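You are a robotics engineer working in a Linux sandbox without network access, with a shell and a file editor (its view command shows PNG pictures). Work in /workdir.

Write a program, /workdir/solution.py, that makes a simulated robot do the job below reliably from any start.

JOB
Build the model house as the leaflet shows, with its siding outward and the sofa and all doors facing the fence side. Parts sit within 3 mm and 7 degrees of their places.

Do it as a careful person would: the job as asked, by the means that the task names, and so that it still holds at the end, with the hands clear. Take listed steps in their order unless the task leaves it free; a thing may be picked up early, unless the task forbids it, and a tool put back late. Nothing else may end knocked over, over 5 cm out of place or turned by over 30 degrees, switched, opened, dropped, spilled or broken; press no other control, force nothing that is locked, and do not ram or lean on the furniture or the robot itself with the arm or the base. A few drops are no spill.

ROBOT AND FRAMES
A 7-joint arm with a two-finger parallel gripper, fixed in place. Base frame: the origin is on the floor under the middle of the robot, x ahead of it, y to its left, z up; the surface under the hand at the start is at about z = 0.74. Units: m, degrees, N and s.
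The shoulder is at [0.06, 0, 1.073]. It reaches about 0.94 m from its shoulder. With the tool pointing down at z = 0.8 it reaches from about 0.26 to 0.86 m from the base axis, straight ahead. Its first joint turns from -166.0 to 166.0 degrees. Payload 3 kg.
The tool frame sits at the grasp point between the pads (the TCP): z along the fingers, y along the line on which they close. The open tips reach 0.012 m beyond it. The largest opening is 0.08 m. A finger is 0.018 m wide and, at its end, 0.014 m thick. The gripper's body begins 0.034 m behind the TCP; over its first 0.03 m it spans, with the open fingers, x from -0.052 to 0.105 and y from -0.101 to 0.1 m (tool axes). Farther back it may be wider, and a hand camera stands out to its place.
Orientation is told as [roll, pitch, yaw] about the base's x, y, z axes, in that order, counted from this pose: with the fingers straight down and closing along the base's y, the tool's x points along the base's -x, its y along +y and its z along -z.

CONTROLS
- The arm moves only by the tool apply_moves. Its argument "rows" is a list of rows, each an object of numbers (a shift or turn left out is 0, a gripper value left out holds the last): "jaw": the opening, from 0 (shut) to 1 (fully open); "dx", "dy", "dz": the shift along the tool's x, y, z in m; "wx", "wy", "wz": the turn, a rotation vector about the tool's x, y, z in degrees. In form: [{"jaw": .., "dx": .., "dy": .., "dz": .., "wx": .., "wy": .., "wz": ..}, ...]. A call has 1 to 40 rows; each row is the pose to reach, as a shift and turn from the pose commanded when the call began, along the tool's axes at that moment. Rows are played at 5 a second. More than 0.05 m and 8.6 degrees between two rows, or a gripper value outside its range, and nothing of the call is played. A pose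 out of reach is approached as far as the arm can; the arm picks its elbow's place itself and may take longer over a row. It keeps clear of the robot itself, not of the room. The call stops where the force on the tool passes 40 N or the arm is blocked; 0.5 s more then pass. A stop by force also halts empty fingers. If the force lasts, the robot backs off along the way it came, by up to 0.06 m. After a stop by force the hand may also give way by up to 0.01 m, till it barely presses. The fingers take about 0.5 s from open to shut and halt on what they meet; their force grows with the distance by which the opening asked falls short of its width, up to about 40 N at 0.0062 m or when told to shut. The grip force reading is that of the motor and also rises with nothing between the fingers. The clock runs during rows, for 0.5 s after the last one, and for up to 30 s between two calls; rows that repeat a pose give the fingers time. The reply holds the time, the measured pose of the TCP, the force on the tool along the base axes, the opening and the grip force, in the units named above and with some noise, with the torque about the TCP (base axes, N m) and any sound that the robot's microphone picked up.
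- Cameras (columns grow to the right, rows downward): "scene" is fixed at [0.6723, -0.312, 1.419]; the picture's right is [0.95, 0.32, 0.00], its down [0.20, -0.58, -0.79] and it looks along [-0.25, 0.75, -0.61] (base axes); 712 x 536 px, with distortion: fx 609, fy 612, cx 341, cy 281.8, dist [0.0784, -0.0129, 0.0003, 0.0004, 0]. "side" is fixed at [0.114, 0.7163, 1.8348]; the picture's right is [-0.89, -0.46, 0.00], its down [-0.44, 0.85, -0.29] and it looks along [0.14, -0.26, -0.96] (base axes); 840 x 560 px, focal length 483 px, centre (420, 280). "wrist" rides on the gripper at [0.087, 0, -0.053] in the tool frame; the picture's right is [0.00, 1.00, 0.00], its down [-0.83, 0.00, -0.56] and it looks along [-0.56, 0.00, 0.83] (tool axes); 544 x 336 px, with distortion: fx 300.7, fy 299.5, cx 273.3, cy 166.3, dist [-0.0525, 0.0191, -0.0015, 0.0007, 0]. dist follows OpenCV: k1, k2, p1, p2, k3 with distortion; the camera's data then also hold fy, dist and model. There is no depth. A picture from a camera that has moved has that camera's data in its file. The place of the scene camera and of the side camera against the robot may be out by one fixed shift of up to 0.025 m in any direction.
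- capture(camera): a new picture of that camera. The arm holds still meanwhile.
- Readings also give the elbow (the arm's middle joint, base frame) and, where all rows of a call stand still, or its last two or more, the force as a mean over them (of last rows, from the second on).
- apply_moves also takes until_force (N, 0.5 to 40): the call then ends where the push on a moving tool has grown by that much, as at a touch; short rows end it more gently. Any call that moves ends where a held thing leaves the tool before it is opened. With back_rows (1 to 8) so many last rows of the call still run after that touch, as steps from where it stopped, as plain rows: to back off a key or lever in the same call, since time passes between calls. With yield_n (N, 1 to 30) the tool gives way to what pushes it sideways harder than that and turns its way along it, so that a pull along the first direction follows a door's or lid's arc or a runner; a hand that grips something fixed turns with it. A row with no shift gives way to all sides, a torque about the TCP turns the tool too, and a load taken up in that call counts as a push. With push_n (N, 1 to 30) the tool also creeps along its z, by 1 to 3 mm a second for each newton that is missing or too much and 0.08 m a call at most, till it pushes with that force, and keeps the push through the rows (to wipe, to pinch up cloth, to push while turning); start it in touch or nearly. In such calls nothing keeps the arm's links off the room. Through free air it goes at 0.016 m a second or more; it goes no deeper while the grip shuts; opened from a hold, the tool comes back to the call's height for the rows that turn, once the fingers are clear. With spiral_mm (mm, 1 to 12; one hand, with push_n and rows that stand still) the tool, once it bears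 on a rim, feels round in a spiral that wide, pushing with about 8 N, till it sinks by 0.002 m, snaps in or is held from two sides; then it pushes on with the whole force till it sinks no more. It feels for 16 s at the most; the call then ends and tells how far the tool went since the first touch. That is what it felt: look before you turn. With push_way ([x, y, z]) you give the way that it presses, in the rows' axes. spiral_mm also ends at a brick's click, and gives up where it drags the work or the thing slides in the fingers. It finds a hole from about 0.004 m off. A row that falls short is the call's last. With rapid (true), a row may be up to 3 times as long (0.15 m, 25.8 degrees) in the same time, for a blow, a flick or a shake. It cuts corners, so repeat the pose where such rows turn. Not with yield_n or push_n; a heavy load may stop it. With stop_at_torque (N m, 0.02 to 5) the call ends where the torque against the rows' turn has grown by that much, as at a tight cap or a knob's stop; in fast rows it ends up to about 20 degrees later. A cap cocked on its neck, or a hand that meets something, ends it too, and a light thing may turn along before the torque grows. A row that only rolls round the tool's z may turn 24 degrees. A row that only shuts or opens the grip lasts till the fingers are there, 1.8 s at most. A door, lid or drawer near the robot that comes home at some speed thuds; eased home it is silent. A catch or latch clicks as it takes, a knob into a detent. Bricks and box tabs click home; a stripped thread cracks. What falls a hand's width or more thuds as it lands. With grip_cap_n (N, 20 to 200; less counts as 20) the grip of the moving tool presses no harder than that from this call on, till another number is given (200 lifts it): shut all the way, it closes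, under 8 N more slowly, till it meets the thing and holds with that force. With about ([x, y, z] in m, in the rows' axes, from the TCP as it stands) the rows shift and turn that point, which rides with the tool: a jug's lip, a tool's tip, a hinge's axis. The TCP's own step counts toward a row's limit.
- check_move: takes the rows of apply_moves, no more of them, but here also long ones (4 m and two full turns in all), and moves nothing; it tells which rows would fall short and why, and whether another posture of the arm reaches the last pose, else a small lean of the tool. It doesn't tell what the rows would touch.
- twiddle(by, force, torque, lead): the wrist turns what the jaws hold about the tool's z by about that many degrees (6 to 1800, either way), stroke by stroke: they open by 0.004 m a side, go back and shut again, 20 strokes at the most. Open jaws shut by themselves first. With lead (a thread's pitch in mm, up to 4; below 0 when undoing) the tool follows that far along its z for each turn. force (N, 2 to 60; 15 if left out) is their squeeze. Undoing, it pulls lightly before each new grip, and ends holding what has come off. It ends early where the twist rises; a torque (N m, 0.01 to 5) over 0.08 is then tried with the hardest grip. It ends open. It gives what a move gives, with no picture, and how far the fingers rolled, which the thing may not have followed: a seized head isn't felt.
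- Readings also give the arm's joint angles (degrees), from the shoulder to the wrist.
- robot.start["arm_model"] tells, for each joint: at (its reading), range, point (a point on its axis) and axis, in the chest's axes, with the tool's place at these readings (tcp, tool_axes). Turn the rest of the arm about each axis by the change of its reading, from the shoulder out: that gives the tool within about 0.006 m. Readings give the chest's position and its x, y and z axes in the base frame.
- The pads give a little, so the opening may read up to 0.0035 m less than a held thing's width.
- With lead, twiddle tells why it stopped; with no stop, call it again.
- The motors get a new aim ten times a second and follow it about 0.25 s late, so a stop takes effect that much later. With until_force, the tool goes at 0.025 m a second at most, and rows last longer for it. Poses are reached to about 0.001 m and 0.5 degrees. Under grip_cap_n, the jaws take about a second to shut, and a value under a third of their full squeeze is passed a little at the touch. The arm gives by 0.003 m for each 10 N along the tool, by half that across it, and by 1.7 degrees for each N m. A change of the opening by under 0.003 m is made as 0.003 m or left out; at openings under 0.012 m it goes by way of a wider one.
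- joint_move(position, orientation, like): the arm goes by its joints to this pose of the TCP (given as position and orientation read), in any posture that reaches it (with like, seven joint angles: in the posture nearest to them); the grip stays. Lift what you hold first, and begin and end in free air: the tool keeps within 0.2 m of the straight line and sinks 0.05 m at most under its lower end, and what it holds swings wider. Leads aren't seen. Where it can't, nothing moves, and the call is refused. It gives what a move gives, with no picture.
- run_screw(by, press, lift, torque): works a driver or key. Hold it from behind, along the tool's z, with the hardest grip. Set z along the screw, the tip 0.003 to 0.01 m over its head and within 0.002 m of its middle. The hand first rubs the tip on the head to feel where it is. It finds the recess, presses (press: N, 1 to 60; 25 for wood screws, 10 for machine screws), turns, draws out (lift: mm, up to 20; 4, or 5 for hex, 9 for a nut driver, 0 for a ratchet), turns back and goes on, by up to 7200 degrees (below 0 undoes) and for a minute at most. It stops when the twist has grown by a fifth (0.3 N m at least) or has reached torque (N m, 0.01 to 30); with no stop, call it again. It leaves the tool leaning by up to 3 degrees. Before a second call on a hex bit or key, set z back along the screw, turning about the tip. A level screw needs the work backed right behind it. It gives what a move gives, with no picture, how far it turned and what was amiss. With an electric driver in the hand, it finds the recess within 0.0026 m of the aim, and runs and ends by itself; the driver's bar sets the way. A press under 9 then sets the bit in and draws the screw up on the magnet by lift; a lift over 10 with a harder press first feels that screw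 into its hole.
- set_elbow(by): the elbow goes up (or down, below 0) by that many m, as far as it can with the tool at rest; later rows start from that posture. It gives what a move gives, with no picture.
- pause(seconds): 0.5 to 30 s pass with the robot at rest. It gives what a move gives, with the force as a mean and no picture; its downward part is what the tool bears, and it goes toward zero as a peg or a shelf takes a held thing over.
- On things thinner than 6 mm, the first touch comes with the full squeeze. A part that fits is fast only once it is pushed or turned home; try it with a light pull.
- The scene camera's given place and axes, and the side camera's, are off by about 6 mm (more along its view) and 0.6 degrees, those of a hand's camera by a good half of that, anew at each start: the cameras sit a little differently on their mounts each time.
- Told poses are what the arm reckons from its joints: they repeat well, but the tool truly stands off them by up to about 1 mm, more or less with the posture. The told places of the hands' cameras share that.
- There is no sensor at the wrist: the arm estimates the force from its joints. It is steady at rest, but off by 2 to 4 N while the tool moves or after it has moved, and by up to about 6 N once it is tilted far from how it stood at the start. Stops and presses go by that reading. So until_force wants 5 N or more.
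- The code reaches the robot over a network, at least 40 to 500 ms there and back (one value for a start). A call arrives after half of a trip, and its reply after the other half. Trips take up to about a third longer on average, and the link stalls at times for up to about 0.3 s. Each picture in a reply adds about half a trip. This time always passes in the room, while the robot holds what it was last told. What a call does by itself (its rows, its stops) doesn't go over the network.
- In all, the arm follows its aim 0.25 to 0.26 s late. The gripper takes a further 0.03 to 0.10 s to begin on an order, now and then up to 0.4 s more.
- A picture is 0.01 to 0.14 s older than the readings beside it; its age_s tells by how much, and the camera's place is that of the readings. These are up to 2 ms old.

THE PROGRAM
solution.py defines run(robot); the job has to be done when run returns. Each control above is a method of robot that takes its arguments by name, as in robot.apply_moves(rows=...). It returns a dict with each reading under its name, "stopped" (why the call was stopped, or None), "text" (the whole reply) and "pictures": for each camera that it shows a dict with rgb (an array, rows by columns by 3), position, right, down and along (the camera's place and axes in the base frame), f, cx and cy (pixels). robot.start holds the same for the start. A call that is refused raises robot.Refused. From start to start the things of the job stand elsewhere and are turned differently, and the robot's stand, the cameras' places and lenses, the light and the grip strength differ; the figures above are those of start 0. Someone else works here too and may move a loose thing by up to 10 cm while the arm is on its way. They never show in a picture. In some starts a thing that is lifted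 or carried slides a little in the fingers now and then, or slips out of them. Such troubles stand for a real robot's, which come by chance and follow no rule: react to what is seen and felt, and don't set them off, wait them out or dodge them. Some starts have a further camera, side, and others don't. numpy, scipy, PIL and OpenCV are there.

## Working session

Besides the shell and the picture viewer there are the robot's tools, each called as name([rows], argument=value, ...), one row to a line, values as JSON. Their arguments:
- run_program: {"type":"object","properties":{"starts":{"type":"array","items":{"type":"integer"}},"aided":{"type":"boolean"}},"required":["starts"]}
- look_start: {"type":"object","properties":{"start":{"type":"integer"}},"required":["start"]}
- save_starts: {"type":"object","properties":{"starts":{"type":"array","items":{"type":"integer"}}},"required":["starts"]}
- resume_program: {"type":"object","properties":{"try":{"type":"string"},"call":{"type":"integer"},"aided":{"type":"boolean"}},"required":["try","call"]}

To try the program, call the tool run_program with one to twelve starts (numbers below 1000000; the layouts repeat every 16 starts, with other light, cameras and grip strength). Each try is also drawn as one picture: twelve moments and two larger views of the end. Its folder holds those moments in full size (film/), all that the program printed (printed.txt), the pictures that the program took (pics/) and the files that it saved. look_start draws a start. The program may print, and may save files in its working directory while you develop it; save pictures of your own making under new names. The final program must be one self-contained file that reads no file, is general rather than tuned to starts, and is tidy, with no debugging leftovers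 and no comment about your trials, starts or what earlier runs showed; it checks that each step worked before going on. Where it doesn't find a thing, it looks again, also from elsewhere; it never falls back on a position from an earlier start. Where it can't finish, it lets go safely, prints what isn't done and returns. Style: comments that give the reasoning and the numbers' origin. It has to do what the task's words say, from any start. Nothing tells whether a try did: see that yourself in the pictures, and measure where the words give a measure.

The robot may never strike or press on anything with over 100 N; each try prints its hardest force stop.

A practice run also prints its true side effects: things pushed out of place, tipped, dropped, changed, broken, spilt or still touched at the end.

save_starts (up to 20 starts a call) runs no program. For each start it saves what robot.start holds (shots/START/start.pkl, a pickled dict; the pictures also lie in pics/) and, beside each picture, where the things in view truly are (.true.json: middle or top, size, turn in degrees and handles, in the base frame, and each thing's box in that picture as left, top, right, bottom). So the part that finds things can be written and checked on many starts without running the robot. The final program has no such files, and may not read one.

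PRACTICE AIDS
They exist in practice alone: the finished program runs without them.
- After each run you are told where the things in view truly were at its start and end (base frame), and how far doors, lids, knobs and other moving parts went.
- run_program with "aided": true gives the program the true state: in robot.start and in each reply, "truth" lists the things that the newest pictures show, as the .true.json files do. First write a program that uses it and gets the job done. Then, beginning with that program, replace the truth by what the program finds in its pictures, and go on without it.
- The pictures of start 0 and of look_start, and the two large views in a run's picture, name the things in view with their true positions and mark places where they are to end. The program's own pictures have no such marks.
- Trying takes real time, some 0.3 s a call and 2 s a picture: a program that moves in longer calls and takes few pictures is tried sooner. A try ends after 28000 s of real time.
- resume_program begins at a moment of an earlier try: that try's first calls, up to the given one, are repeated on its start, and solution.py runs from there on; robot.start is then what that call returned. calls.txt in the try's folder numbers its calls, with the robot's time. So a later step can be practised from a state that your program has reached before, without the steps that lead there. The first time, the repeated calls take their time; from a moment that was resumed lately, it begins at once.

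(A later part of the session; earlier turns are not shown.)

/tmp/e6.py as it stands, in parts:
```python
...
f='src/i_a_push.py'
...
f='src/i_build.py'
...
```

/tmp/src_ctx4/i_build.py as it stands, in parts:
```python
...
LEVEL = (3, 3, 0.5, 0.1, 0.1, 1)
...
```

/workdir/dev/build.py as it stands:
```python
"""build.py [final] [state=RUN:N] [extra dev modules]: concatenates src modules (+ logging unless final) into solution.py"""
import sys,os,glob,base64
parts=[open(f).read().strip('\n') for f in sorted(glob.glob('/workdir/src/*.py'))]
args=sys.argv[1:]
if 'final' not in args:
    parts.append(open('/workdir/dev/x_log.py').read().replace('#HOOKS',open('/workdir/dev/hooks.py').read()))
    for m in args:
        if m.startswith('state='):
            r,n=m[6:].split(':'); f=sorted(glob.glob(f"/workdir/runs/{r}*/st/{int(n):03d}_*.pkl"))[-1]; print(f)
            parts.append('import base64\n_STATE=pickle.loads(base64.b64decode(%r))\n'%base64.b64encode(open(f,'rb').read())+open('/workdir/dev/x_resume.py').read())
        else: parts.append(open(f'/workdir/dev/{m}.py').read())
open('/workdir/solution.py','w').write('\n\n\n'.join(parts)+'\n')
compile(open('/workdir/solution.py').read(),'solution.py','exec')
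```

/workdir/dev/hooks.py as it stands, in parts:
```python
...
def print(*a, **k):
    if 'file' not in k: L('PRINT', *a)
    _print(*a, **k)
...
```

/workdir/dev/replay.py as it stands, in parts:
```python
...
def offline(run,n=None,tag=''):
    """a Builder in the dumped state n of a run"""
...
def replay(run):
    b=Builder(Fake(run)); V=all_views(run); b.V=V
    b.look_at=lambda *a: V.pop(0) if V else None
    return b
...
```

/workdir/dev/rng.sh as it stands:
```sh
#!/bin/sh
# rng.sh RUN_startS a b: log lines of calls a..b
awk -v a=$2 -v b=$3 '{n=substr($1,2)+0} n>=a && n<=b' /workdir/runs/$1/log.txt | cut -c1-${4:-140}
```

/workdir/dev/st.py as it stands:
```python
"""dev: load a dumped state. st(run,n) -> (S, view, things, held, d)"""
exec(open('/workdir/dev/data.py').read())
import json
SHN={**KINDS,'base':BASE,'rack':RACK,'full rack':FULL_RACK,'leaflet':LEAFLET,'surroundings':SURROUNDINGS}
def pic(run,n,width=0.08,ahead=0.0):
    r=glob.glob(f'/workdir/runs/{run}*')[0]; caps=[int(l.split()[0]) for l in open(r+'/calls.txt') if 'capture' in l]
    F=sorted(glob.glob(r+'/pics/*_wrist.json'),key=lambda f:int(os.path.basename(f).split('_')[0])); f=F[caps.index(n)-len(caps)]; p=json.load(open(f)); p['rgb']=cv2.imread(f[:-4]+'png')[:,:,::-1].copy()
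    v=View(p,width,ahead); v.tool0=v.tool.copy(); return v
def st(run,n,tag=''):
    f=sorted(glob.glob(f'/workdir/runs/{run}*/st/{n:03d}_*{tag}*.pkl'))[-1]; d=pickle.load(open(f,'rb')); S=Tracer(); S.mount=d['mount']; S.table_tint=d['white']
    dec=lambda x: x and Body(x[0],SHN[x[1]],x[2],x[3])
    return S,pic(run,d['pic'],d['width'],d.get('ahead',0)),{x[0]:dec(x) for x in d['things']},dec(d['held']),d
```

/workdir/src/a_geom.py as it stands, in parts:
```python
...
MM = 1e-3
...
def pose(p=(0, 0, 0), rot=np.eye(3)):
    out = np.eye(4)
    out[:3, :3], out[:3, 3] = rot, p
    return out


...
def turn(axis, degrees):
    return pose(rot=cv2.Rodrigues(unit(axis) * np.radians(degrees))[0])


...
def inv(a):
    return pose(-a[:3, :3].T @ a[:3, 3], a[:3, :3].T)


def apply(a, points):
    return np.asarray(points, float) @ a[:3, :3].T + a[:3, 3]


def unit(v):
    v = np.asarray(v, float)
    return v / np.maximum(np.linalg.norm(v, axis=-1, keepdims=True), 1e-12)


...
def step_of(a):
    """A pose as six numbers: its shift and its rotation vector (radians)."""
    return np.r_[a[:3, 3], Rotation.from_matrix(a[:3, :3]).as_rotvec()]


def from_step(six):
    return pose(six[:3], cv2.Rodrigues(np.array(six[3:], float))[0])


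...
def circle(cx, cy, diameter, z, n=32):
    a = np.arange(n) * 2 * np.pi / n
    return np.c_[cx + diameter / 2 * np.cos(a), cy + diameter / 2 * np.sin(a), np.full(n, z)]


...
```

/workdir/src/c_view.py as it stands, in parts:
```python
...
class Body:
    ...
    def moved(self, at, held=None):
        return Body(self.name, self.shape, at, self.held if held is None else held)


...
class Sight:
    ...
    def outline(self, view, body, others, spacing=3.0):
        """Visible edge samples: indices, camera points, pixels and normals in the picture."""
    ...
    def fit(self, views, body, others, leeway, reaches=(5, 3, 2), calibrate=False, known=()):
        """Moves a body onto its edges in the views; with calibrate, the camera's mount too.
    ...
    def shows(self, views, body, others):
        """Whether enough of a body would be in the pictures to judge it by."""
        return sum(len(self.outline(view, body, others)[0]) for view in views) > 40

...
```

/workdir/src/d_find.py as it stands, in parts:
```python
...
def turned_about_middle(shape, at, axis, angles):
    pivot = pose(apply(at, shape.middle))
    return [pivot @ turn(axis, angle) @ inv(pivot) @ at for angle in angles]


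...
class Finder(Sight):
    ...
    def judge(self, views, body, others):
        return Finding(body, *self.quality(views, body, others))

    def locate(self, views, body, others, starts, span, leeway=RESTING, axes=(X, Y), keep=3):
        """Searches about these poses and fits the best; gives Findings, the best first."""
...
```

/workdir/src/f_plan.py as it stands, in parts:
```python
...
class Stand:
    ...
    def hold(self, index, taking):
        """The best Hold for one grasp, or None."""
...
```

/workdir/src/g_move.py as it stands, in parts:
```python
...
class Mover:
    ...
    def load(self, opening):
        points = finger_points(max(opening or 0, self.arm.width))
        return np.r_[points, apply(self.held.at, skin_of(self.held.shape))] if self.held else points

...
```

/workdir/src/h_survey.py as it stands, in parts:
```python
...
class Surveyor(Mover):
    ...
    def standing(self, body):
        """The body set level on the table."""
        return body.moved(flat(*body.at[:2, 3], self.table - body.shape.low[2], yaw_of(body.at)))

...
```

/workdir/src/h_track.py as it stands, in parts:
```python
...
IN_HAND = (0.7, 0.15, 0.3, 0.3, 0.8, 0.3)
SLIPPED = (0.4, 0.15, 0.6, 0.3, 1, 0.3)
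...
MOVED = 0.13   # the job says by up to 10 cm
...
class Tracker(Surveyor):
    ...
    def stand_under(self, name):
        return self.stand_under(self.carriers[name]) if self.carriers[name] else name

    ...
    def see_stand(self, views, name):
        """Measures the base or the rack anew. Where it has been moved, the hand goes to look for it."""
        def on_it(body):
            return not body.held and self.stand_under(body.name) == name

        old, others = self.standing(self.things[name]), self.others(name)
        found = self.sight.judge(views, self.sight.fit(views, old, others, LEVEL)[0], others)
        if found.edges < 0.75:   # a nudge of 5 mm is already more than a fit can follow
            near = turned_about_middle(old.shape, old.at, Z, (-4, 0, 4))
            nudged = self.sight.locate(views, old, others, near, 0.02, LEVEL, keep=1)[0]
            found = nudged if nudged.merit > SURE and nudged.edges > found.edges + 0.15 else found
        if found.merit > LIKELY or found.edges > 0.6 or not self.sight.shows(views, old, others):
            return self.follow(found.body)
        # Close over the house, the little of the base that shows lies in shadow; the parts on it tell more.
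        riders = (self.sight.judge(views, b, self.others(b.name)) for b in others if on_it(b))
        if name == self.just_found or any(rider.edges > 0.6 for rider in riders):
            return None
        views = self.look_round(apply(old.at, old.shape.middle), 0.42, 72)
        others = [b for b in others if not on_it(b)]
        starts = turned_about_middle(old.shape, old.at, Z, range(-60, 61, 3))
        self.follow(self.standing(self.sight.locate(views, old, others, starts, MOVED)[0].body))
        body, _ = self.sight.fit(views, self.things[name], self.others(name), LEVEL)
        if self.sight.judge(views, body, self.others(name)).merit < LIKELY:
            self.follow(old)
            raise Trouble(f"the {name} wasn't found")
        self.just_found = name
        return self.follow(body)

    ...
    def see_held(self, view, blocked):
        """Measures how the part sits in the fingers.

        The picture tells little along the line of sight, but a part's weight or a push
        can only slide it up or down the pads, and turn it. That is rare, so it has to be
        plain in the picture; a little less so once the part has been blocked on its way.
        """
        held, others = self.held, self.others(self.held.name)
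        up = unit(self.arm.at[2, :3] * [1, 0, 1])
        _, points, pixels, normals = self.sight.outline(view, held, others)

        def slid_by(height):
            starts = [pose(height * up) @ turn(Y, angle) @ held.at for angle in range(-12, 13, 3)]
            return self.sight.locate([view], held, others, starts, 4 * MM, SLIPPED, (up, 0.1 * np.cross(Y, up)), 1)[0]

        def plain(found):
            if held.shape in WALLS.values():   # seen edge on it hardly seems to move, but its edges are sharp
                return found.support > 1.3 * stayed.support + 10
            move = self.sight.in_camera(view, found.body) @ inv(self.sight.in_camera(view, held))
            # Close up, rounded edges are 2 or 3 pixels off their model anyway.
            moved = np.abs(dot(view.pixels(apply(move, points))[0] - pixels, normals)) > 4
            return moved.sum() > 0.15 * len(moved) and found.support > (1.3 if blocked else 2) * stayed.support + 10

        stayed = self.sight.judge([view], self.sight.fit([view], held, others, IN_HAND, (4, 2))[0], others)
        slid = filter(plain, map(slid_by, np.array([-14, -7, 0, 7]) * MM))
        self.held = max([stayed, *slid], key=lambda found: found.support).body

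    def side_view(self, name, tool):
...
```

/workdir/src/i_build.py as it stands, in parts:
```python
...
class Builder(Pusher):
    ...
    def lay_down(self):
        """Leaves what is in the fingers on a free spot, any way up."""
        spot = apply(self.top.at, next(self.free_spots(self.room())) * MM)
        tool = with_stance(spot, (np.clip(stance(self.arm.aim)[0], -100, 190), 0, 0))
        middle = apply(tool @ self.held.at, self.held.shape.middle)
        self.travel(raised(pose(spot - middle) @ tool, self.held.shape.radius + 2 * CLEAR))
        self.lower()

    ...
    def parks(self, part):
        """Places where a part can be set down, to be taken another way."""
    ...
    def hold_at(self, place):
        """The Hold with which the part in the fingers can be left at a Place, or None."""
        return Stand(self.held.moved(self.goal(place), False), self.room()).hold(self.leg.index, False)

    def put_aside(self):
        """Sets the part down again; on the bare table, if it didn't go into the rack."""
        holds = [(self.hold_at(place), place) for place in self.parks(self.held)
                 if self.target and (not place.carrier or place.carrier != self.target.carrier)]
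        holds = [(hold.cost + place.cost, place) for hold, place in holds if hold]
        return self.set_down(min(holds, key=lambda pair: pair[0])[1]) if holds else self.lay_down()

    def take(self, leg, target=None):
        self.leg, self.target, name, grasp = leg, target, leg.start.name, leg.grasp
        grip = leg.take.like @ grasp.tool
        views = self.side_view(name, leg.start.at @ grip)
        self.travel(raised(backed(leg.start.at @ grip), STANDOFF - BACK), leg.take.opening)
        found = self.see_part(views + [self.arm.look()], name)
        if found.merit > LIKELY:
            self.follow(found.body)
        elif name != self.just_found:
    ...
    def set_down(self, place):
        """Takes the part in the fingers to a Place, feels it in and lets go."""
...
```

```bash
cd /workdir; sh dev/rng.sh 042_start276 252 300; sh dev/rng.sh 042_start273 30 40; cat > /tmp/t6.py <<'EOF'
exec(open('/workdir/dev/replay.py').read())
for run,k,true in (('042_start278',112,6.3),('042_start278',116,6.3),('042_start278',118,5.8),('042_start278',123,5.8),('042_start278',140,5),('037_start245',109,5.6),('037_start245',112,4.7),('037_start245',126,7.6)):
    b=offline(run,k,'held'); v=pic(run,b.d['pic'],b.d['width'],b.d['ahead'])
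    held,others=b.held,b.others(b.held.name)
    up=unit(b.arm.at[2,:3]*[1,0,1])
    def slid_by(h):
        starts=[pose(h*up)@turn(Y,a)@held.at for a in range(-12,13,3)]
        return b.sight.locate([v],held,others,starts,4*MM,SLIPPED,(up,0.1*np.cross(Y,up)),1)[0]
    st=b.sight.judge([v],b.sight.fit([v],held,others,IN_HAND,(4,2))[0],others)
    t=lambda f: 'e%.2f s%.0f %s'%(f.edges,f.support,np.round((step_of(f.body.at@inv(held.at))*[1000,1000,1000,57.3,57.3,57.3])[[0,2,4]],1))
    print(run,k,true,'stay',t(st),'| -7:',t(slid_by(-7*MM)),'| 0:',t(slid_by(0)))
    print('    direct',' | '.join(t(b.sight.judge([v],b.sight.fit([v],held.moved(pose(-h*MM*up)@held.at),others,SLIPPED,(4,2))[0],others)) for h in (3,5,7,9)))
EOF
python /tmp/t6.py
```

```text
[254 666s cpu216]   see_stand base e0.91 p0.92 -0.0 -0.1 -0.9 0.0 0.0 -0.0
[254 666s cpu219]   PLACED garage roof e0.78 p0.78 v2 back-0.00 -0.2 -0.6 0.4 -0.3 0.0 -0.4 vs truth [ 0.2 -0.5 -0.6] yaw 0.2 tilt 0
[254 666s cpu220] TAKE house roof c1.2 w12 a224 at [-8.  0. 54.] lean -0 j7 -107 up [0. 0. 1.]
[258 676s cpu221]   see_part e0.69 p0.78 0.0 0.1 0.7 0.4 0.2 0.3 vs truth [ 0.  -0.8  0.4] yaw 0.8 tilt 0
[260 681s cpu221]   push10 ok at-end [-0.   0.   0.1] F [0.5 0.5 0.8]
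[263 685s cpu221]   taken w 11.9 off 0.0 0.0 0.1 0.0 0.3 0.0
[265 688s cpu222]   see_held e0.75 p0.68 -0.2 0.2 0.4 0.7 -0.7 0.1 MOVED vs truth [ 0.5 -0.2  0.1] yaw 0.1 tilt 0
[273 705s cpu227] PRINT house roof: the base wasn't found
[273 705s cpu230]   TO None [275. -45.] up [0. 0. 1.] lean -0
[276 718s cpu232]   see_held e0.66 p0.86 -0.0 0.1 0.1 0.2 -0.1 -0.2  vs truth [0.3 0.1 0.1] yaw 0.1 tilt 1
[278 723s cpu232]   push5 ok at-end [-0.3 -0.1 -0.6] F [ 2.7  0.1 -1. ]
[279 725s cpu232]   push5 STOP at-end [-0.3  0.6  3.3] F [ 0.3  0.7 -0.4]
[284 731s cpu235]   PLACED house roof e0.71 p0.86 v2 back-0.05 -0.0 -0.0 0.6 0.8 0.4 0.4 vs truth [-0.1 -0.2  0.1] yaw 0.4 tilt 0
[284 731s cpu235] TAKE house roof c1.1 w12 a224 at [-8.  0. 54.] lean -0 j7 -17 up [0. 0. 1.]
[288 739s cpu236]   see_part e0.68 p0.86 -0.0 -0.3 0.6 0.4 0.3 0.2 vs truth [-0.1 -0.2  0.1] yaw 0.2 tilt 0
[290 744s cpu236]   push10 ok at-end [-0.2 -0.2  0.2] F [1.8 0.6 0.9]
[293 748s cpu236]   taken w 11.9 off -0.2 0.0 0.2 0.0 -0.1 0.0
[295 751s cpu238]   see_held e0.76 p0.68 -0.3 0.3 0.0 0.7 -0.1 -0.0  vs truth [ 0.6  0.3 -0.4] yaw -0.3 tilt 0
[295 751s cpu238]   see_stand base e0.77 p0.50 -0.7 0.4 -0.0 0.0 -0.0 0.0
[297 756s cpu238]   push5 ok at-end [-0.2  0.6  0.6] F [ 1.7  1.8 -1.3]
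[298 761s cpu238]   push5 STOP at-end [0.2 0.1 3.3] F [ 0.  -0.8  0.9]
[34 129s cpu73]   see_part e0.79 p0.63 -0.1 0.1 0.4 -0.0 -0.0 0.3 vs truth [-0.7 -0.3 -0.4] yaw -0.1 tilt 0
[36 134s cpu73]   push10 ok at-end [-0.4  0.3  0.2] F [ 0.7 -0.7 -0.2]
[39 140s cpu73] PRINT sofa: the jaws didn't close on it
042_start278 112 6.3 stay e0.50 s32 [-0.1  0.  -0.1] | -7: e0.63 s45 [ 0.4  5.  -7.6] | 0: e0.63 s46 [ 0.6  4.1 -8.9]
    direct e0.64 s52 [0.2 4.  0.9] | e0.74 s67 [0.1 5.5 0.2] | e0.72 s63 [-0.1  7.  -0.1] | e0.69 s58 [-0.2  9.   0.7]
042_start278 116 6.3 stay e0.58 s44 [ 0.   0.  -0.1] | -7: e0.75 s67 [ 0.6  5.8 -0.2] | 0: e0.62 s41 [ -0.2   4.9 -10.5]
    direct e0.73 s65 [0.6 3.9 0.2] | e0.75 s68 [-0.   5.3  0.6] | e0.73 s62 [-0.1  6.9  0.1] | e0.70 s56 [-0.1  8.8  0.3]
042_start278 118 5.8 stay e0.59 s45 [ 0.1  0.1 -0.3] | -7: e0.63 s43 [-0.9  2.8 -9.4] | 0: e0.66 s47 [  1.7   0.4 -11. ]
    direct e0.73 s64 [0.1 3.6 0.9] | e0.73 s61 [ 0.1  5.  -0.2] | e0.72 s59 [-0.5  6.7  0.7] | e0.63 s45 [ 0.   8.8 -0.2]
042_start278 123 5.8 stay e0.59 s46 [-0.1  0.1 -0.1] | -7: e0.68 s53 [ 2.6  3.  -3.4] | 0: e0.67 s57 [1.2 5.2 1.8]
    direct e0.72 s64 [-0.4  3.4  1.5] | e0.72 s59 [-0.2  5.   0.1] | e0.71 s57 [-0.4  6.8  0.3] | e0.65 s47 [-0.4  8.7  0.2]
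042_start278 140 5 stay e0.59 s47 [0.6 0.3 0.9] | -7: e0.67 s60 [ 0.6 11.4  9. ] | 0: e0.87 s84 [-1.6  6.4  1.2]
    direct e0.81 s78 [-0.1  3.4  0.4] | e0.85 s82 [-0.7  4.7  0.7] | e0.82 s76 [-0.3  6.6 -0.7] | e0.79 s70 [-0.5  8.1 -1. ]
037_start245 109 5.6 stay e0.55 s39 [0. 0. 0.] | -7: e0.56 s40 [1.8 3.7 2.6] | 0: e0.58 s41 [-0.5  0.8 -3.8]
    direct e0.61 s46 [ 0.3  3.1 -0.1] | e0.61 s46 [-0.4  4.5  0.3] | e0.59 s44 [-1.1  5.9  0.7] | e0.50 s30 [-1.2  7.5  0.3]
037_start245 112 4.7 stay e0.63 s49 [ 0.4  0.  -0.6] | -7: e0.57 s42 [-2.1  5.3  7.6] | 0: e0.67 s53 [ 0.7  1.9 -2. ]
    direct e0.66 s53 [-0.4  2.4 -0.5] | e0.65 s51 [-0.   4.8  0.3] | e0.63 s48 [-0.5  6.3  0.6] | e0.50 s31 [-0.1  9.   0.7]
037_start245 126 7.6 stay e0.77 s68 [ 0.4  0.  -0.5] | -7: e0.65 s52 [-3.   1.3  3.5] | 0: e0.67 s52 [ 2.3  0.8 -3.2]
    direct e0.77 s68 [-0.7  2.4  0. ] | e0.70 s57 [-0.9  4.  -0.3] | e0.59 s42 [-0.8  6.5  0.5] | e0.51 s31 [-0.9  8.5  0.7]
```

```bash
cd /workdir; cat > dev/held_eval.py <<'EOF'
"""held_eval.py k n: replays see_held on all dumped cases (share k of n); prints error before/after"""
exec(open('/workdir/dev/replay.py').read())
import sys,re
out=[]
for d in sorted(glob.glob('/workdir/runs/0[4-9][0-9]_*')+glob.glob('/workdir/runs/03[578]_*'))[int(sys.argv[1])::int(sys.argv[2])]:
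    run=os.path.basename(d); prev=''
    if not os.path.exists(d+'/log.txt'): continue
    for l in open(d+'/log.txt'):
        m=re.match(r'\[(\d+) .*see_held e\S+ p\S+ ((?:\S+ ){6}).*vs truth \[(.*)\] yaw',l)
        if m and not (run=='042_start275' and int(m[1])>370):
            k=int(m[1]); err=np.array(m[3].split(),float); st_=np.array(m[2].split(),float)*([MM]*3+[np.pi/180]*3)
            b=offline(run,k,'held'); v=pic(run,b.d['pic'],b.d['width'],b.d['ahead']); post=b.held
            pre=post.moved(inv(from_step(st_))@post.at); b.held=pre; blocked='STOP' in prev or 'SPIRAL' in prev
            b.see_held(v,blocked)
            e=lambda h: err+(apply(b.arm.at@h.at,h.shape.middle)-apply(b.arm.at@post.at,h.shape.middle))/MM
            out.append((run,k,pre.name,blocked,e(pre),err,e(b.held),np.degrees(step_of(post.at@inv(pre.at))[4]),np.degrees(step_of(b.held.at@inv(pre.at))[4]),l.split('tilt')[-1].strip()))
        if 'see_stand' not in l: prev=l
pickle.dump(out,open(f'/tmp/held{sys.argv[1]}.pkl','wb'))
EOF
cat > dev/held_sum.py <<'EOF'
import pickle,numpy as np
R=pickle.load(open('/tmp/held0.pkl','rb'))+pickle.load(open('/tmp/held1.pkl','rb')); N=np.linalg.norm
print(len(R),'cases; >3mm before',sum(N(r[4])>3 for r in R),'logged',sum(N(r[5])>3 for r in R),'new',sum(N(r[6])>3 for r in R))
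for r in sorted(R,key=lambda r:r[:2]):
    if abs(N(r[5])-N(r[6]))>1.2 or abs(r[7]-r[8])>2.5: print(r[0][:3],r[0][9:],r[1],r[2],'B' if r[3] else '-','pre %.1f logged %.1f new %.1f | turn %.1f -> %.1f tilt %s'%(N(r[4]),N(r[5]),N(r[6]),r[7],r[8],r[9]),'WORSE' if N(r[6])>N(r[5])+1.2 else '')
EOF
PYTHONPATH=. python - <<'EOF'
from dev.ed import *
f='src/h_track.py'
sub(f,'''        def slid_by(height):
            starts = [pose(height * up) @ turn(Y, angle) @ held.at for angle in range(-12, 13, 3)]
''','''        def slid_by(height, angles):
            starts = [pose(height * MM * up) @ turn(Y, angle) @ held.at for angle in angles]
''')
sub(f,'''        slid = filter(plain, map(slid_by, np.array([-14, -7, 0, 7]) * MM))
        self.held = max([stayed, *slid], key=lambda found: found.support).body
''','''        slid = [slid_by(height, angles) for height in (-14, -7, 0, 7) for angles in ([0], range(-12, 13, 3))]
        self.held = max([stayed, *filter(plain, slid)], key=lambda found: found.support).body
''')
EOF
time (python dev/held_eval.py 0 2 & python dev/held_eval.py 1 2; wait); python dev/held_sum.py
```

```text
Still running in the background as job /tmp/bash_jobs.1000/4d925d1bc5ac (pid 5105).
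```

```bash
J=/tmp/bash_jobs.1000/4d925d1bc5ac; cat $J/rc 2>/dev/null; cat $J/stdout; tail -5 $J/stderr; ps aux | grep held_eval | head; cd /workdir; sed -n '/def see_held/,/def side_view/p' src/h_track.py
```

```text
0
614 cases; >3mm before 93 logged 57 new 46
035 235 350 doghouse - pre 3.5 logged 0.7 new 0.7 | turn -2.8 -> 0.7 tilt 3 
035 235 356 doghouse B pre 1.2 logged 0.5 new 0.7 | turn 3.3 -> 0.1 tilt 1 
037 243 382 fence 1 - pre 9.5 logged 9.5 new 14.5 | turn 0.1 -> -5.1 tilt 0 WORSE
038 248 355 chimney - pre 6.5 logged 0.9 new 6.8 | turn -0.8 -> 0.9 tilt 1 WORSE
038 249 87 wall 2 - pre 6.8 logged 4.1 new 2.9 | turn 0.9 -> 0.6 tilt 1 
038 249 324 doghouse - pre 8.0 logged 0.8 new 1.6 | turn -5.4 -> 0.1 tilt 0 
040 261 389 fence 1 B pre 2.0 logged 1.4 new 0.8 | turn 0.3 -> 2.9 tilt 3 
040 265 105 wall 3 - pre 15.6 logged 2.9 new 1.9 | turn -3.8 -> -0.2 tilt 0 
040 265 484 fence 2 - pre 2.3 logged 4.2 new 1.3 | turn 13.4 -> -4.9 tilt 176 
041 267 312 fence 2 - pre 1.4 logged 1.1 new 4.8 | turn 0.1 -> 3.7 tilt 0 WORSE
041 272 48 sofa B pre 1.4 logged 4.0 new 1.5 | turn 12.0 -> 0.2 tilt 0 
042 275 350 doghouse B pre 14.7 logged 18.2 new 1.0 | turn -3.2 -> 2.9 tilt 0 
042 275 353 doghouse B pre 18.7 logged 18.7 new 1.4 | turn 5.7 -> -5.7 tilt 2 
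042 275 356 doghouse B pre 18.0 logged 18.0 new 0.9 | turn 0.0 -> -11.3 tilt 4 
042 275 359 doghouse B pre 18.0 logged 18.0 new 1.1 | turn 0.0 -> -11.8 tilt 4 
042 275 362 doghouse B pre 17.9 logged 17.9 new 1.5 | turn 0.0 -> -0.8 tilt 4 
042 275 364 doghouse - pre 18.1 logged 14.1 new 0.4 | turn 5.7 -> -1.4 tilt 2 
042 275 367 doghouse B pre 14.0 logged 14.0 new 0.4 | turn -0.1 -> -6.1 tilt 5 
042 275 370 doghouse B pre 14.0 logged 14.0 new 0.6 | turn -0.1 -> -8.0 tilt 5 
042 278 112 wall 2 - pre 6.4 logged 6.3 new 2.5 | turn -0.5 -> 4.7 tilt 0 
042 278 140 wall 3 - pre 5.3 logged 5.1 new 0.9 | turn -0.5 -> 0.5 tilt 0 

real	10m0.589s
user	17m27.387s
sys	0m11.703s
agent     5141  0.0  0.0   4320  2636 ?        S    11:40   0:00 grep held_eval
    def see_held(self, view, blocked):
        """Measures how the part sits in the fingers.

        The picture tells little along the line of sight, but a part's weight or a push
        can only slide it up or down the pads, and turn it. That is rare, so it has to be
        plain in the picture; a little less so once the part has been blocked on its way.
        """
        held, others = self.held, self.others(self.held.name)
        up = unit(self.arm.at[2, :3] * [1, 0, 1])
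        _, points, pixels, normals = self.sight.outline(view, held, others)

        def slid_by(height, angles):
            starts = [pose(height * MM * up) @ turn(Y, angle) @ held.at for angle in angles]
            return self.sight.locate([view], held, others, starts, 4 * MM, SLIPPED, (up, 0.1 * np.cross(Y, up)), 1)[0]

        def plain(found):
            if held.shape in WALLS.values():   # seen edge on it hardly seems to move, but its edges are sharp
                return found.support > 1.3 * stayed.support + 10
            move = self.sight.in_camera(view, found.body) @ inv(self.sight.in_camera(view, held))
            # Close up, rounded edges are 2 or 3 pixels off their model anyway.
            moved = np.abs(dot(view.pixels(apply(move, points))[0] - pixels, normals)) > 4
            return moved.sum() > 0.15 * len(moved) and found.support > (1.3 if blocked else 2) * stayed.support + 10

        stayed = self.sight.judge([view], self.sight.fit([view], held, others, IN_HAND, (4, 2))[0], others)
        slid = [slid_by(height, angles) for height in (-14, -7, 0, 7) for angles in ([0], range(-12, 13, 3))]
        self.held = max([stayed, *filter(plain, slid)], key=lambda found: found.support).body

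    def side_view(self, name, tool):
```

```bash
cd /workdir; PYTHONPATH=. python - <<'EOF'
from dev.ed import *
f='src/i_build.py'
cut(f,'    def put_aside(self):','    def take(self, leg, target=None):','''    def put_aside(self):
        """Sets the part down again: in the rack, else on the bare table, else just anyhow."""
        tried = self.target and self.target.carrier
        holds = [(self.hold_at(place), place) for place in self.parks(self.held) if tried and place.carrier != tried]
        holds = [(hold.cost + place.cost, place) for hold, place in holds if hold]
        return self.set_down(min(holds, key=lambda pair: pair[0])[1]) if holds else self.lay_down()

''')
EOF
cat > /tmp/t7.py <<'EOF'
exec(open('/workdir/dev/replay.py').read())
run='042_start276'
b=offline(run,265,'held'); v=pic(run,265,b.d['width'],b.d['ahead'])
name='base'; old,others=b.standing(b.things[name]),b.others(name)
pr=lambda t,f: print(t,'e%.2f p%.2f'%(f.edges,f.paint),np.round(step_of(inv(old.at)@f.body.at)*[1000,1000,1000,57.3,57.3,57.3],1))
pr('as is',b.sight.judge([v],old,others))
f=b.sight.judge([v],b.sight.fit([v],old,others,LEVEL)[0],others); pr('fit',f)
pr('fit narrow',b.sight.judge([v],b.sight.fit([v],old,others,LEVEL,(4,2))[0],others))
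print('shows',b.sight.shows([v],old,others))
for r in others:
    if not r.held and b.stand_under(r.name)==name: g=b.sight.judge([v],r,b.others(r.name)); print(r.name,'e%.2f p%.2f'%(g.edges,g.paint))
V=[pic(run,n,b.d['width'],b.d['ahead']) for n in (267,269,271,273)]
pr('round as is',b.sight.judge(V,old,others)); pr('round fit',b.sight.judge(V,b.sight.fit(V,old,others,LEVEL)[0],others))
o2=[x for x in others if x.held or b.stand_under(x.name)!=name]
for g in b.sight.locate(V,old,o2,turned_about_middle(old.shape,old.at,Z,range(-60,61,3)),MOVED): pr('locate',g)
ims=[]
for w,body in [(v,f.body)]+[(w,old) for w in V[:3]]:
    im=np.ascontiguousarray(w.rgb[:,:,::-1].astype(np.uint8))
    _,pts,px,n=b.sight.outline(w,body,others)
    for p in px: cv2.circle(im,tuple(np.round(p).astype(int)),1,(255,0,255),-1)
    ims.append(im)
cv2.imwrite('/tmp/a.png',np.vstack([np.hstack(ims[:2]),np.hstack(ims[2:])]))
EOF
python /tmp/t7.py; sed -n '/    def fit(/,/    def search(/p' src/c_view.py
```

```text
as is e0.46 p0.50 [0. 0. 0. 0. 0. 0.]
fit e0.39 p0.50 [ 2.4 -3.4  0.   0.  -0.  -1.6]
fit narrow e0.54 p0.50 [ 0.1  0.4  0.1 -0.   0.  -0.1]
shows True
sofa e0.00 p0.50
heater e0.00 p0.50
wall 2 e0.00 p0.50
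wall 3 e0.00 p0.50
wall 1 e0.00 p0.50
wall 4 e0.00 p0.50
garage e0.00 p0.50
attic floor e0.00 p0.50
garage roof e0.00 p0.50
round as is e0.31 p0.50 [0. 0. 0. 0. 0. 0.]
round fit e0.39 p0.50 [ 2.4 -4.5 -0.1 -0.   0.   1.4]
locate e0.20 p0.20 [ -5.7 145.   -0.    0.   -0.   -6.8]
locate e0.12 p0.08 [ -28.9 -104.5   -0.1    0.    -0.    31.9]
locate e0.10 p0.09 [-32.9 -91.1  -0.    0.   -0.   25.2]
    def fit(self, views, body, others, leeway, reaches=(5, 3, 2), calibrate=False, known=()):
        """Moves a body onto its edges in the views; with calibrate, the camera's mount too.

        leeway: how far it may be from where it stands, in mm along and degrees about the axes
        of its parent frame. Returns the moved body and the spread of its pose, in the same units.
        """
        scale = np.tile([MM] * 3 + [np.radians(1)] * 3, 2)
        leeway = np.r_[leeway, MOUNT_LEEWAY if calibrate else np.full(6, 1e-4)]
        moved = np.zeros(12)
        for reach in reaches:
            for _ in range(6):
                pivot = pose(apply(body.at, body.shape.middle))
                lhs, rhs = np.diag(leeway ** -2.0), -moved / leeway ** 2
                for view, thing in itertools.product(views, [body, *known]):
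                    index, offset, weight, slope = self.measure(view, thing, others, reach)
                    weight = weight / (1 + (offset / (0.35 * reach)) ** 2) ** 2 / 0.4 ** 2
                    # The samples of one edge share its error, which is larger on a rounded edge.
                    shared = (0.1 * MM + 0.25 * thing.shape.bevel[index]) * np.linalg.norm(slope[:, :3], axis=1)
                    line = thing.shape.line_of[index]
                    weight = weight / (1 + (shared ** 2 + 0.1 ** 2) * np.bincount(line, weight)[line])
                    # What rides with the camera is free of the errors in the arm's own reckoning.
                    weight = weight * (1 if thing is body else 4)
                    by_body = slope @ carry_over(self.in_camera(view, body.moved(pivot)))
                    rows = np.c_[by_body * (thing is body), -slope] * scale
                    lhs += rows.T @ (rows * weight[:, None])
                    rhs += rows.T @ (weight * offset)
                step = np.linalg.solve(lhs, rhs)
                moved += step
                body = body.moved(pivot @ from_step((step * scale)[:6]) @ inv(pivot) @ body.at)
                if calibrate:
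                    self.mount = self.mount @ from_step((step * scale)[6:])
                if np.abs(step).max() < 0.025 * reach:
                    break
        return body, np.sqrt(np.diag(np.linalg.inv(lhs)))[:6]

    def take_white(self, views):
        """The table is the commonest plain grey; its tint stands for the light and the camera."""
        tints = np.concatenate([v.tint[:FINGER_ROW:4, ::4].reshape(-1, 3) for v in views])
        for width in (0.25, 0.08):
            plain = (np.abs(tints - self.table_tint)[:, :2] < width).all(1) & (tints[:, 2] > np.log(45))
            self.table_tint = np.median(tints[plain], axis=0)

    def likeness(self, tints, paints):
        """From 0 to 1: how well tints (last axis) match a paint, or a row of paints."""
        known = np.array([PAINTS[p] for p in np.atleast_1d(paints)], np.float32).reshape(-1, 6)
        off = (tints - self.table_tint.astype(np.float32) - known[:, :3]) / known[:, 3:]
        return np.exp(-0.25 * (off * off).sum(-1))

    def spots_in_view(self, view, body, others):
        """Camera points and paints of the spots that the camera has a fair look at."""
        shape, at = body.shape, self.in_camera(view, body)
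        points = apply(at, shape.spot_points)
        good = view.pixels(points)[1] & ((unit(points) * (shape.spot_normals @ at[:3, :3].T)).sum(1) < -0.25)
        good[good] = self.unhidden(view, points[good], body, others)
        return points[good], shape.spot_paints[good]

    def paint_match(self, views, body, others):
        """The likeness of each spot in view, and the spots' paints."""
        seen = [(view, *self.spots_in_view(view, body, others)) for view in views]
        return (np.concatenate([self.likeness(sample(v.tint, v.pixels(points)[0]), paints)
                                for v, points, paints in seen]),
                np.concatenate([paints for _, _, paints in seen]))

    def quality(self, views, body, others):
        """The shares of its edges and of its paint that are where they should be,
        and how many more of its edge samples are found than chance would find."""
        found = [self.measure(view, body, others, 2) for view in views]
        edges = np.concatenate([weight * np.exp(-offset ** 2 / 2) for _, offset, weight, _ in found])
        paint, _ = self.paint_match(views, body, others)
        return edges.sum() / (len(edges) + 10), (paint.sum() + 1) / (len(paint) + 2), (edges - 0.3).sum()

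    def shows(self, views, body, others):
        """Whether enough of a body would be in the pictures to judge it by."""
        return sum(len(self.outline(view, body, others)[0]) for view in views) > 40

    def search(self, views, body, others, starts, span, step, axes, keep):
```

View /tmp/a.png

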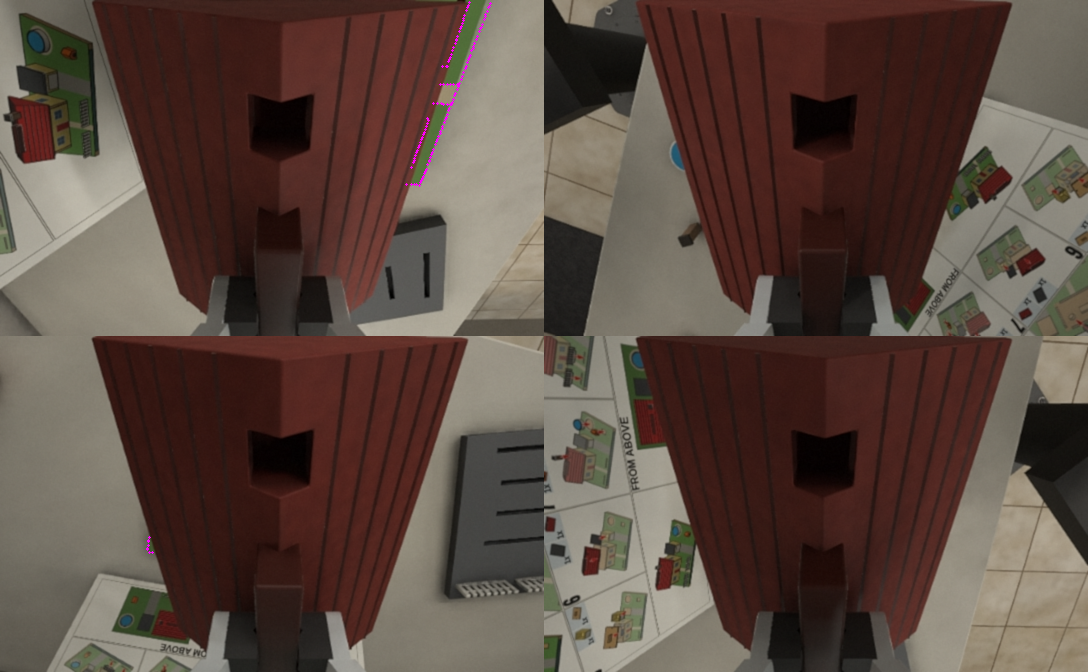

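```bash
cd /workdir; PYTHONPATH=. python - <<'EOF'
from dev.ed import *
f='src/h_track.py'
sub(f,'''        found = self.sight.judge(views, self.sight.fit(views, old, others, LEVEL)[0], others)
        if found.edges < 0.75:''','''        # Where a part in the hand hides all but a strip, a fit that reaches far may take the wrong edges.
        fits = [self.sight.fit(views, old, others, LEVEL, reaches)[0] for reaches in ((5, 3, 2), (3, 2))]
        found = max((self.sight.judge(views, body, others) for body in fits), key=lambda f: f.edges)
        if found.edges < 0.75:''')
EOF
cat > /tmp/t8.py <<'EOF'
exec(open('/workdir/dev/replay.py').read())
for d in sorted(glob.glob('/workdir/runs/04[0-2]_*')):
    run=os.path.basename(d)
    for f in sorted(glob.glob(d+'/st/*_held.pkl')):
        k=int(os.path.basename(f)[:3]); D=pickle.load(open(f,'rb'))
        if D['held'][0] not in ('house roof','attic floor'): continue
        b=offline(run,k,'held'); v=pic(run,D['pic'],D['width'],D['ahead']); old,others=b.standing(b.things['base']),b.others('base')
        if D['held'][0]=='attic floor': continue
        s=run[9:]+' %d n%d '%(k,len(b.sight.outline(v,old,others)[0]))
        for r in ((5,3,2),(3,2)):
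            g=b.sight.judge([v],b.sight.fit([v],old,others,LEVEL,r)[0],others)
            s+=' | e%.2f p%.2f %s'%(g.edges,g.paint,np.round((apply(g.body.at,(-.075,.035,0))-apply(old.at,(-.075,.035,0)))[:2]/MM,1))
        print(s)
EOF
python /tmp/t8.py
```

```text
261 266 n121  | e0.86 p0.50 [-0.5 -0.1] | e0.86 p0.50 [-0.5 -0.1]
262 238 n193  | e0.79 p0.60 [-0.3  0.1] | e0.79 p0.60 [-0.3  0.1]
263 233 n163  | e0.87 p0.50 [0.1 0.2] | e0.87 p0.50 [0.1 0.2]
264 229 n125  | e0.76 p0.50 [ 0.2 -0.2] | e0.76 p0.50 [ 0.2 -0.2]
265 353 n158  | e0.84 p0.50 [-0.3  0.3] | e0.84 p0.50 [-0.3  0.3]
266 279 n226  | e0.85 p0.48 [ 0.1 -0.2] | e0.85 p0.48 [ 0.1 -0.2]
267 236 n124  | e0.86 p0.50 [0.5 0.7] | e0.86 p0.50 [0.5 0.7]
268 336 n162  | e0.66 p0.50 [-0.2 -0.2] | e0.65 p0.50 [-0.2 -0.2]
269 255 n115  | e0.85 p0.50 [-0.6 -0.2] | e0.85 p0.50 [-0.6 -0.2]
270 247 n115  | e0.82 p0.50 [-0.2 -0. ] | e0.82 p0.50 [-0.2 -0. ]
271 229 n121  | e0.86 p0.50 [-0.2  0.1] | e0.86 p0.50 [-0.2  0.1]
272 249 n115  | e0.84 p0.50 [0.4 0.3] | e0.83 p0.50 [0.3 0.3]
273 264 n118  | e0.86 p0.50 [-0.2 -0.3] | e0.86 p0.50 [-0.2 -0.3]
274 288 n113  | e0.86 p0.50 [-0.2  0.1] | e0.86 p0.50 [-0.2  0.1]
275 309 n159  | e0.65 p0.50 [-0.2  0. ] | e0.65 p0.50 [-0.1  0. ]
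276 265 n119  | e0.39 p0.50 [ 1.5 -3.4] | e0.54 p0.50 [0.6 0.3]
276 276 n39  | e0.78 p0.50 [0.  0.4] | e0.78 p0.50 [-0.   0.4]
276 295 n78  | e0.77 p0.50 [-0.2  0.7] | e0.77 p0.50 [-0.2  0.7]
277 233 n116  | e0.86 p0.50 [-0.3  0.1] | e0.86 p0.50 [-0.3  0.1]
278 267 n189  | e0.83 p0.50 [-0.3 -0.2] | e0.83 p0.50 [-0.3 -0.2]
```

```bash
cd /workdir; python dev/build.py final && cp solution.py bak/final_043.py; python dev/lint.py | tail; python dev/build.py
```

```text
unused []
```

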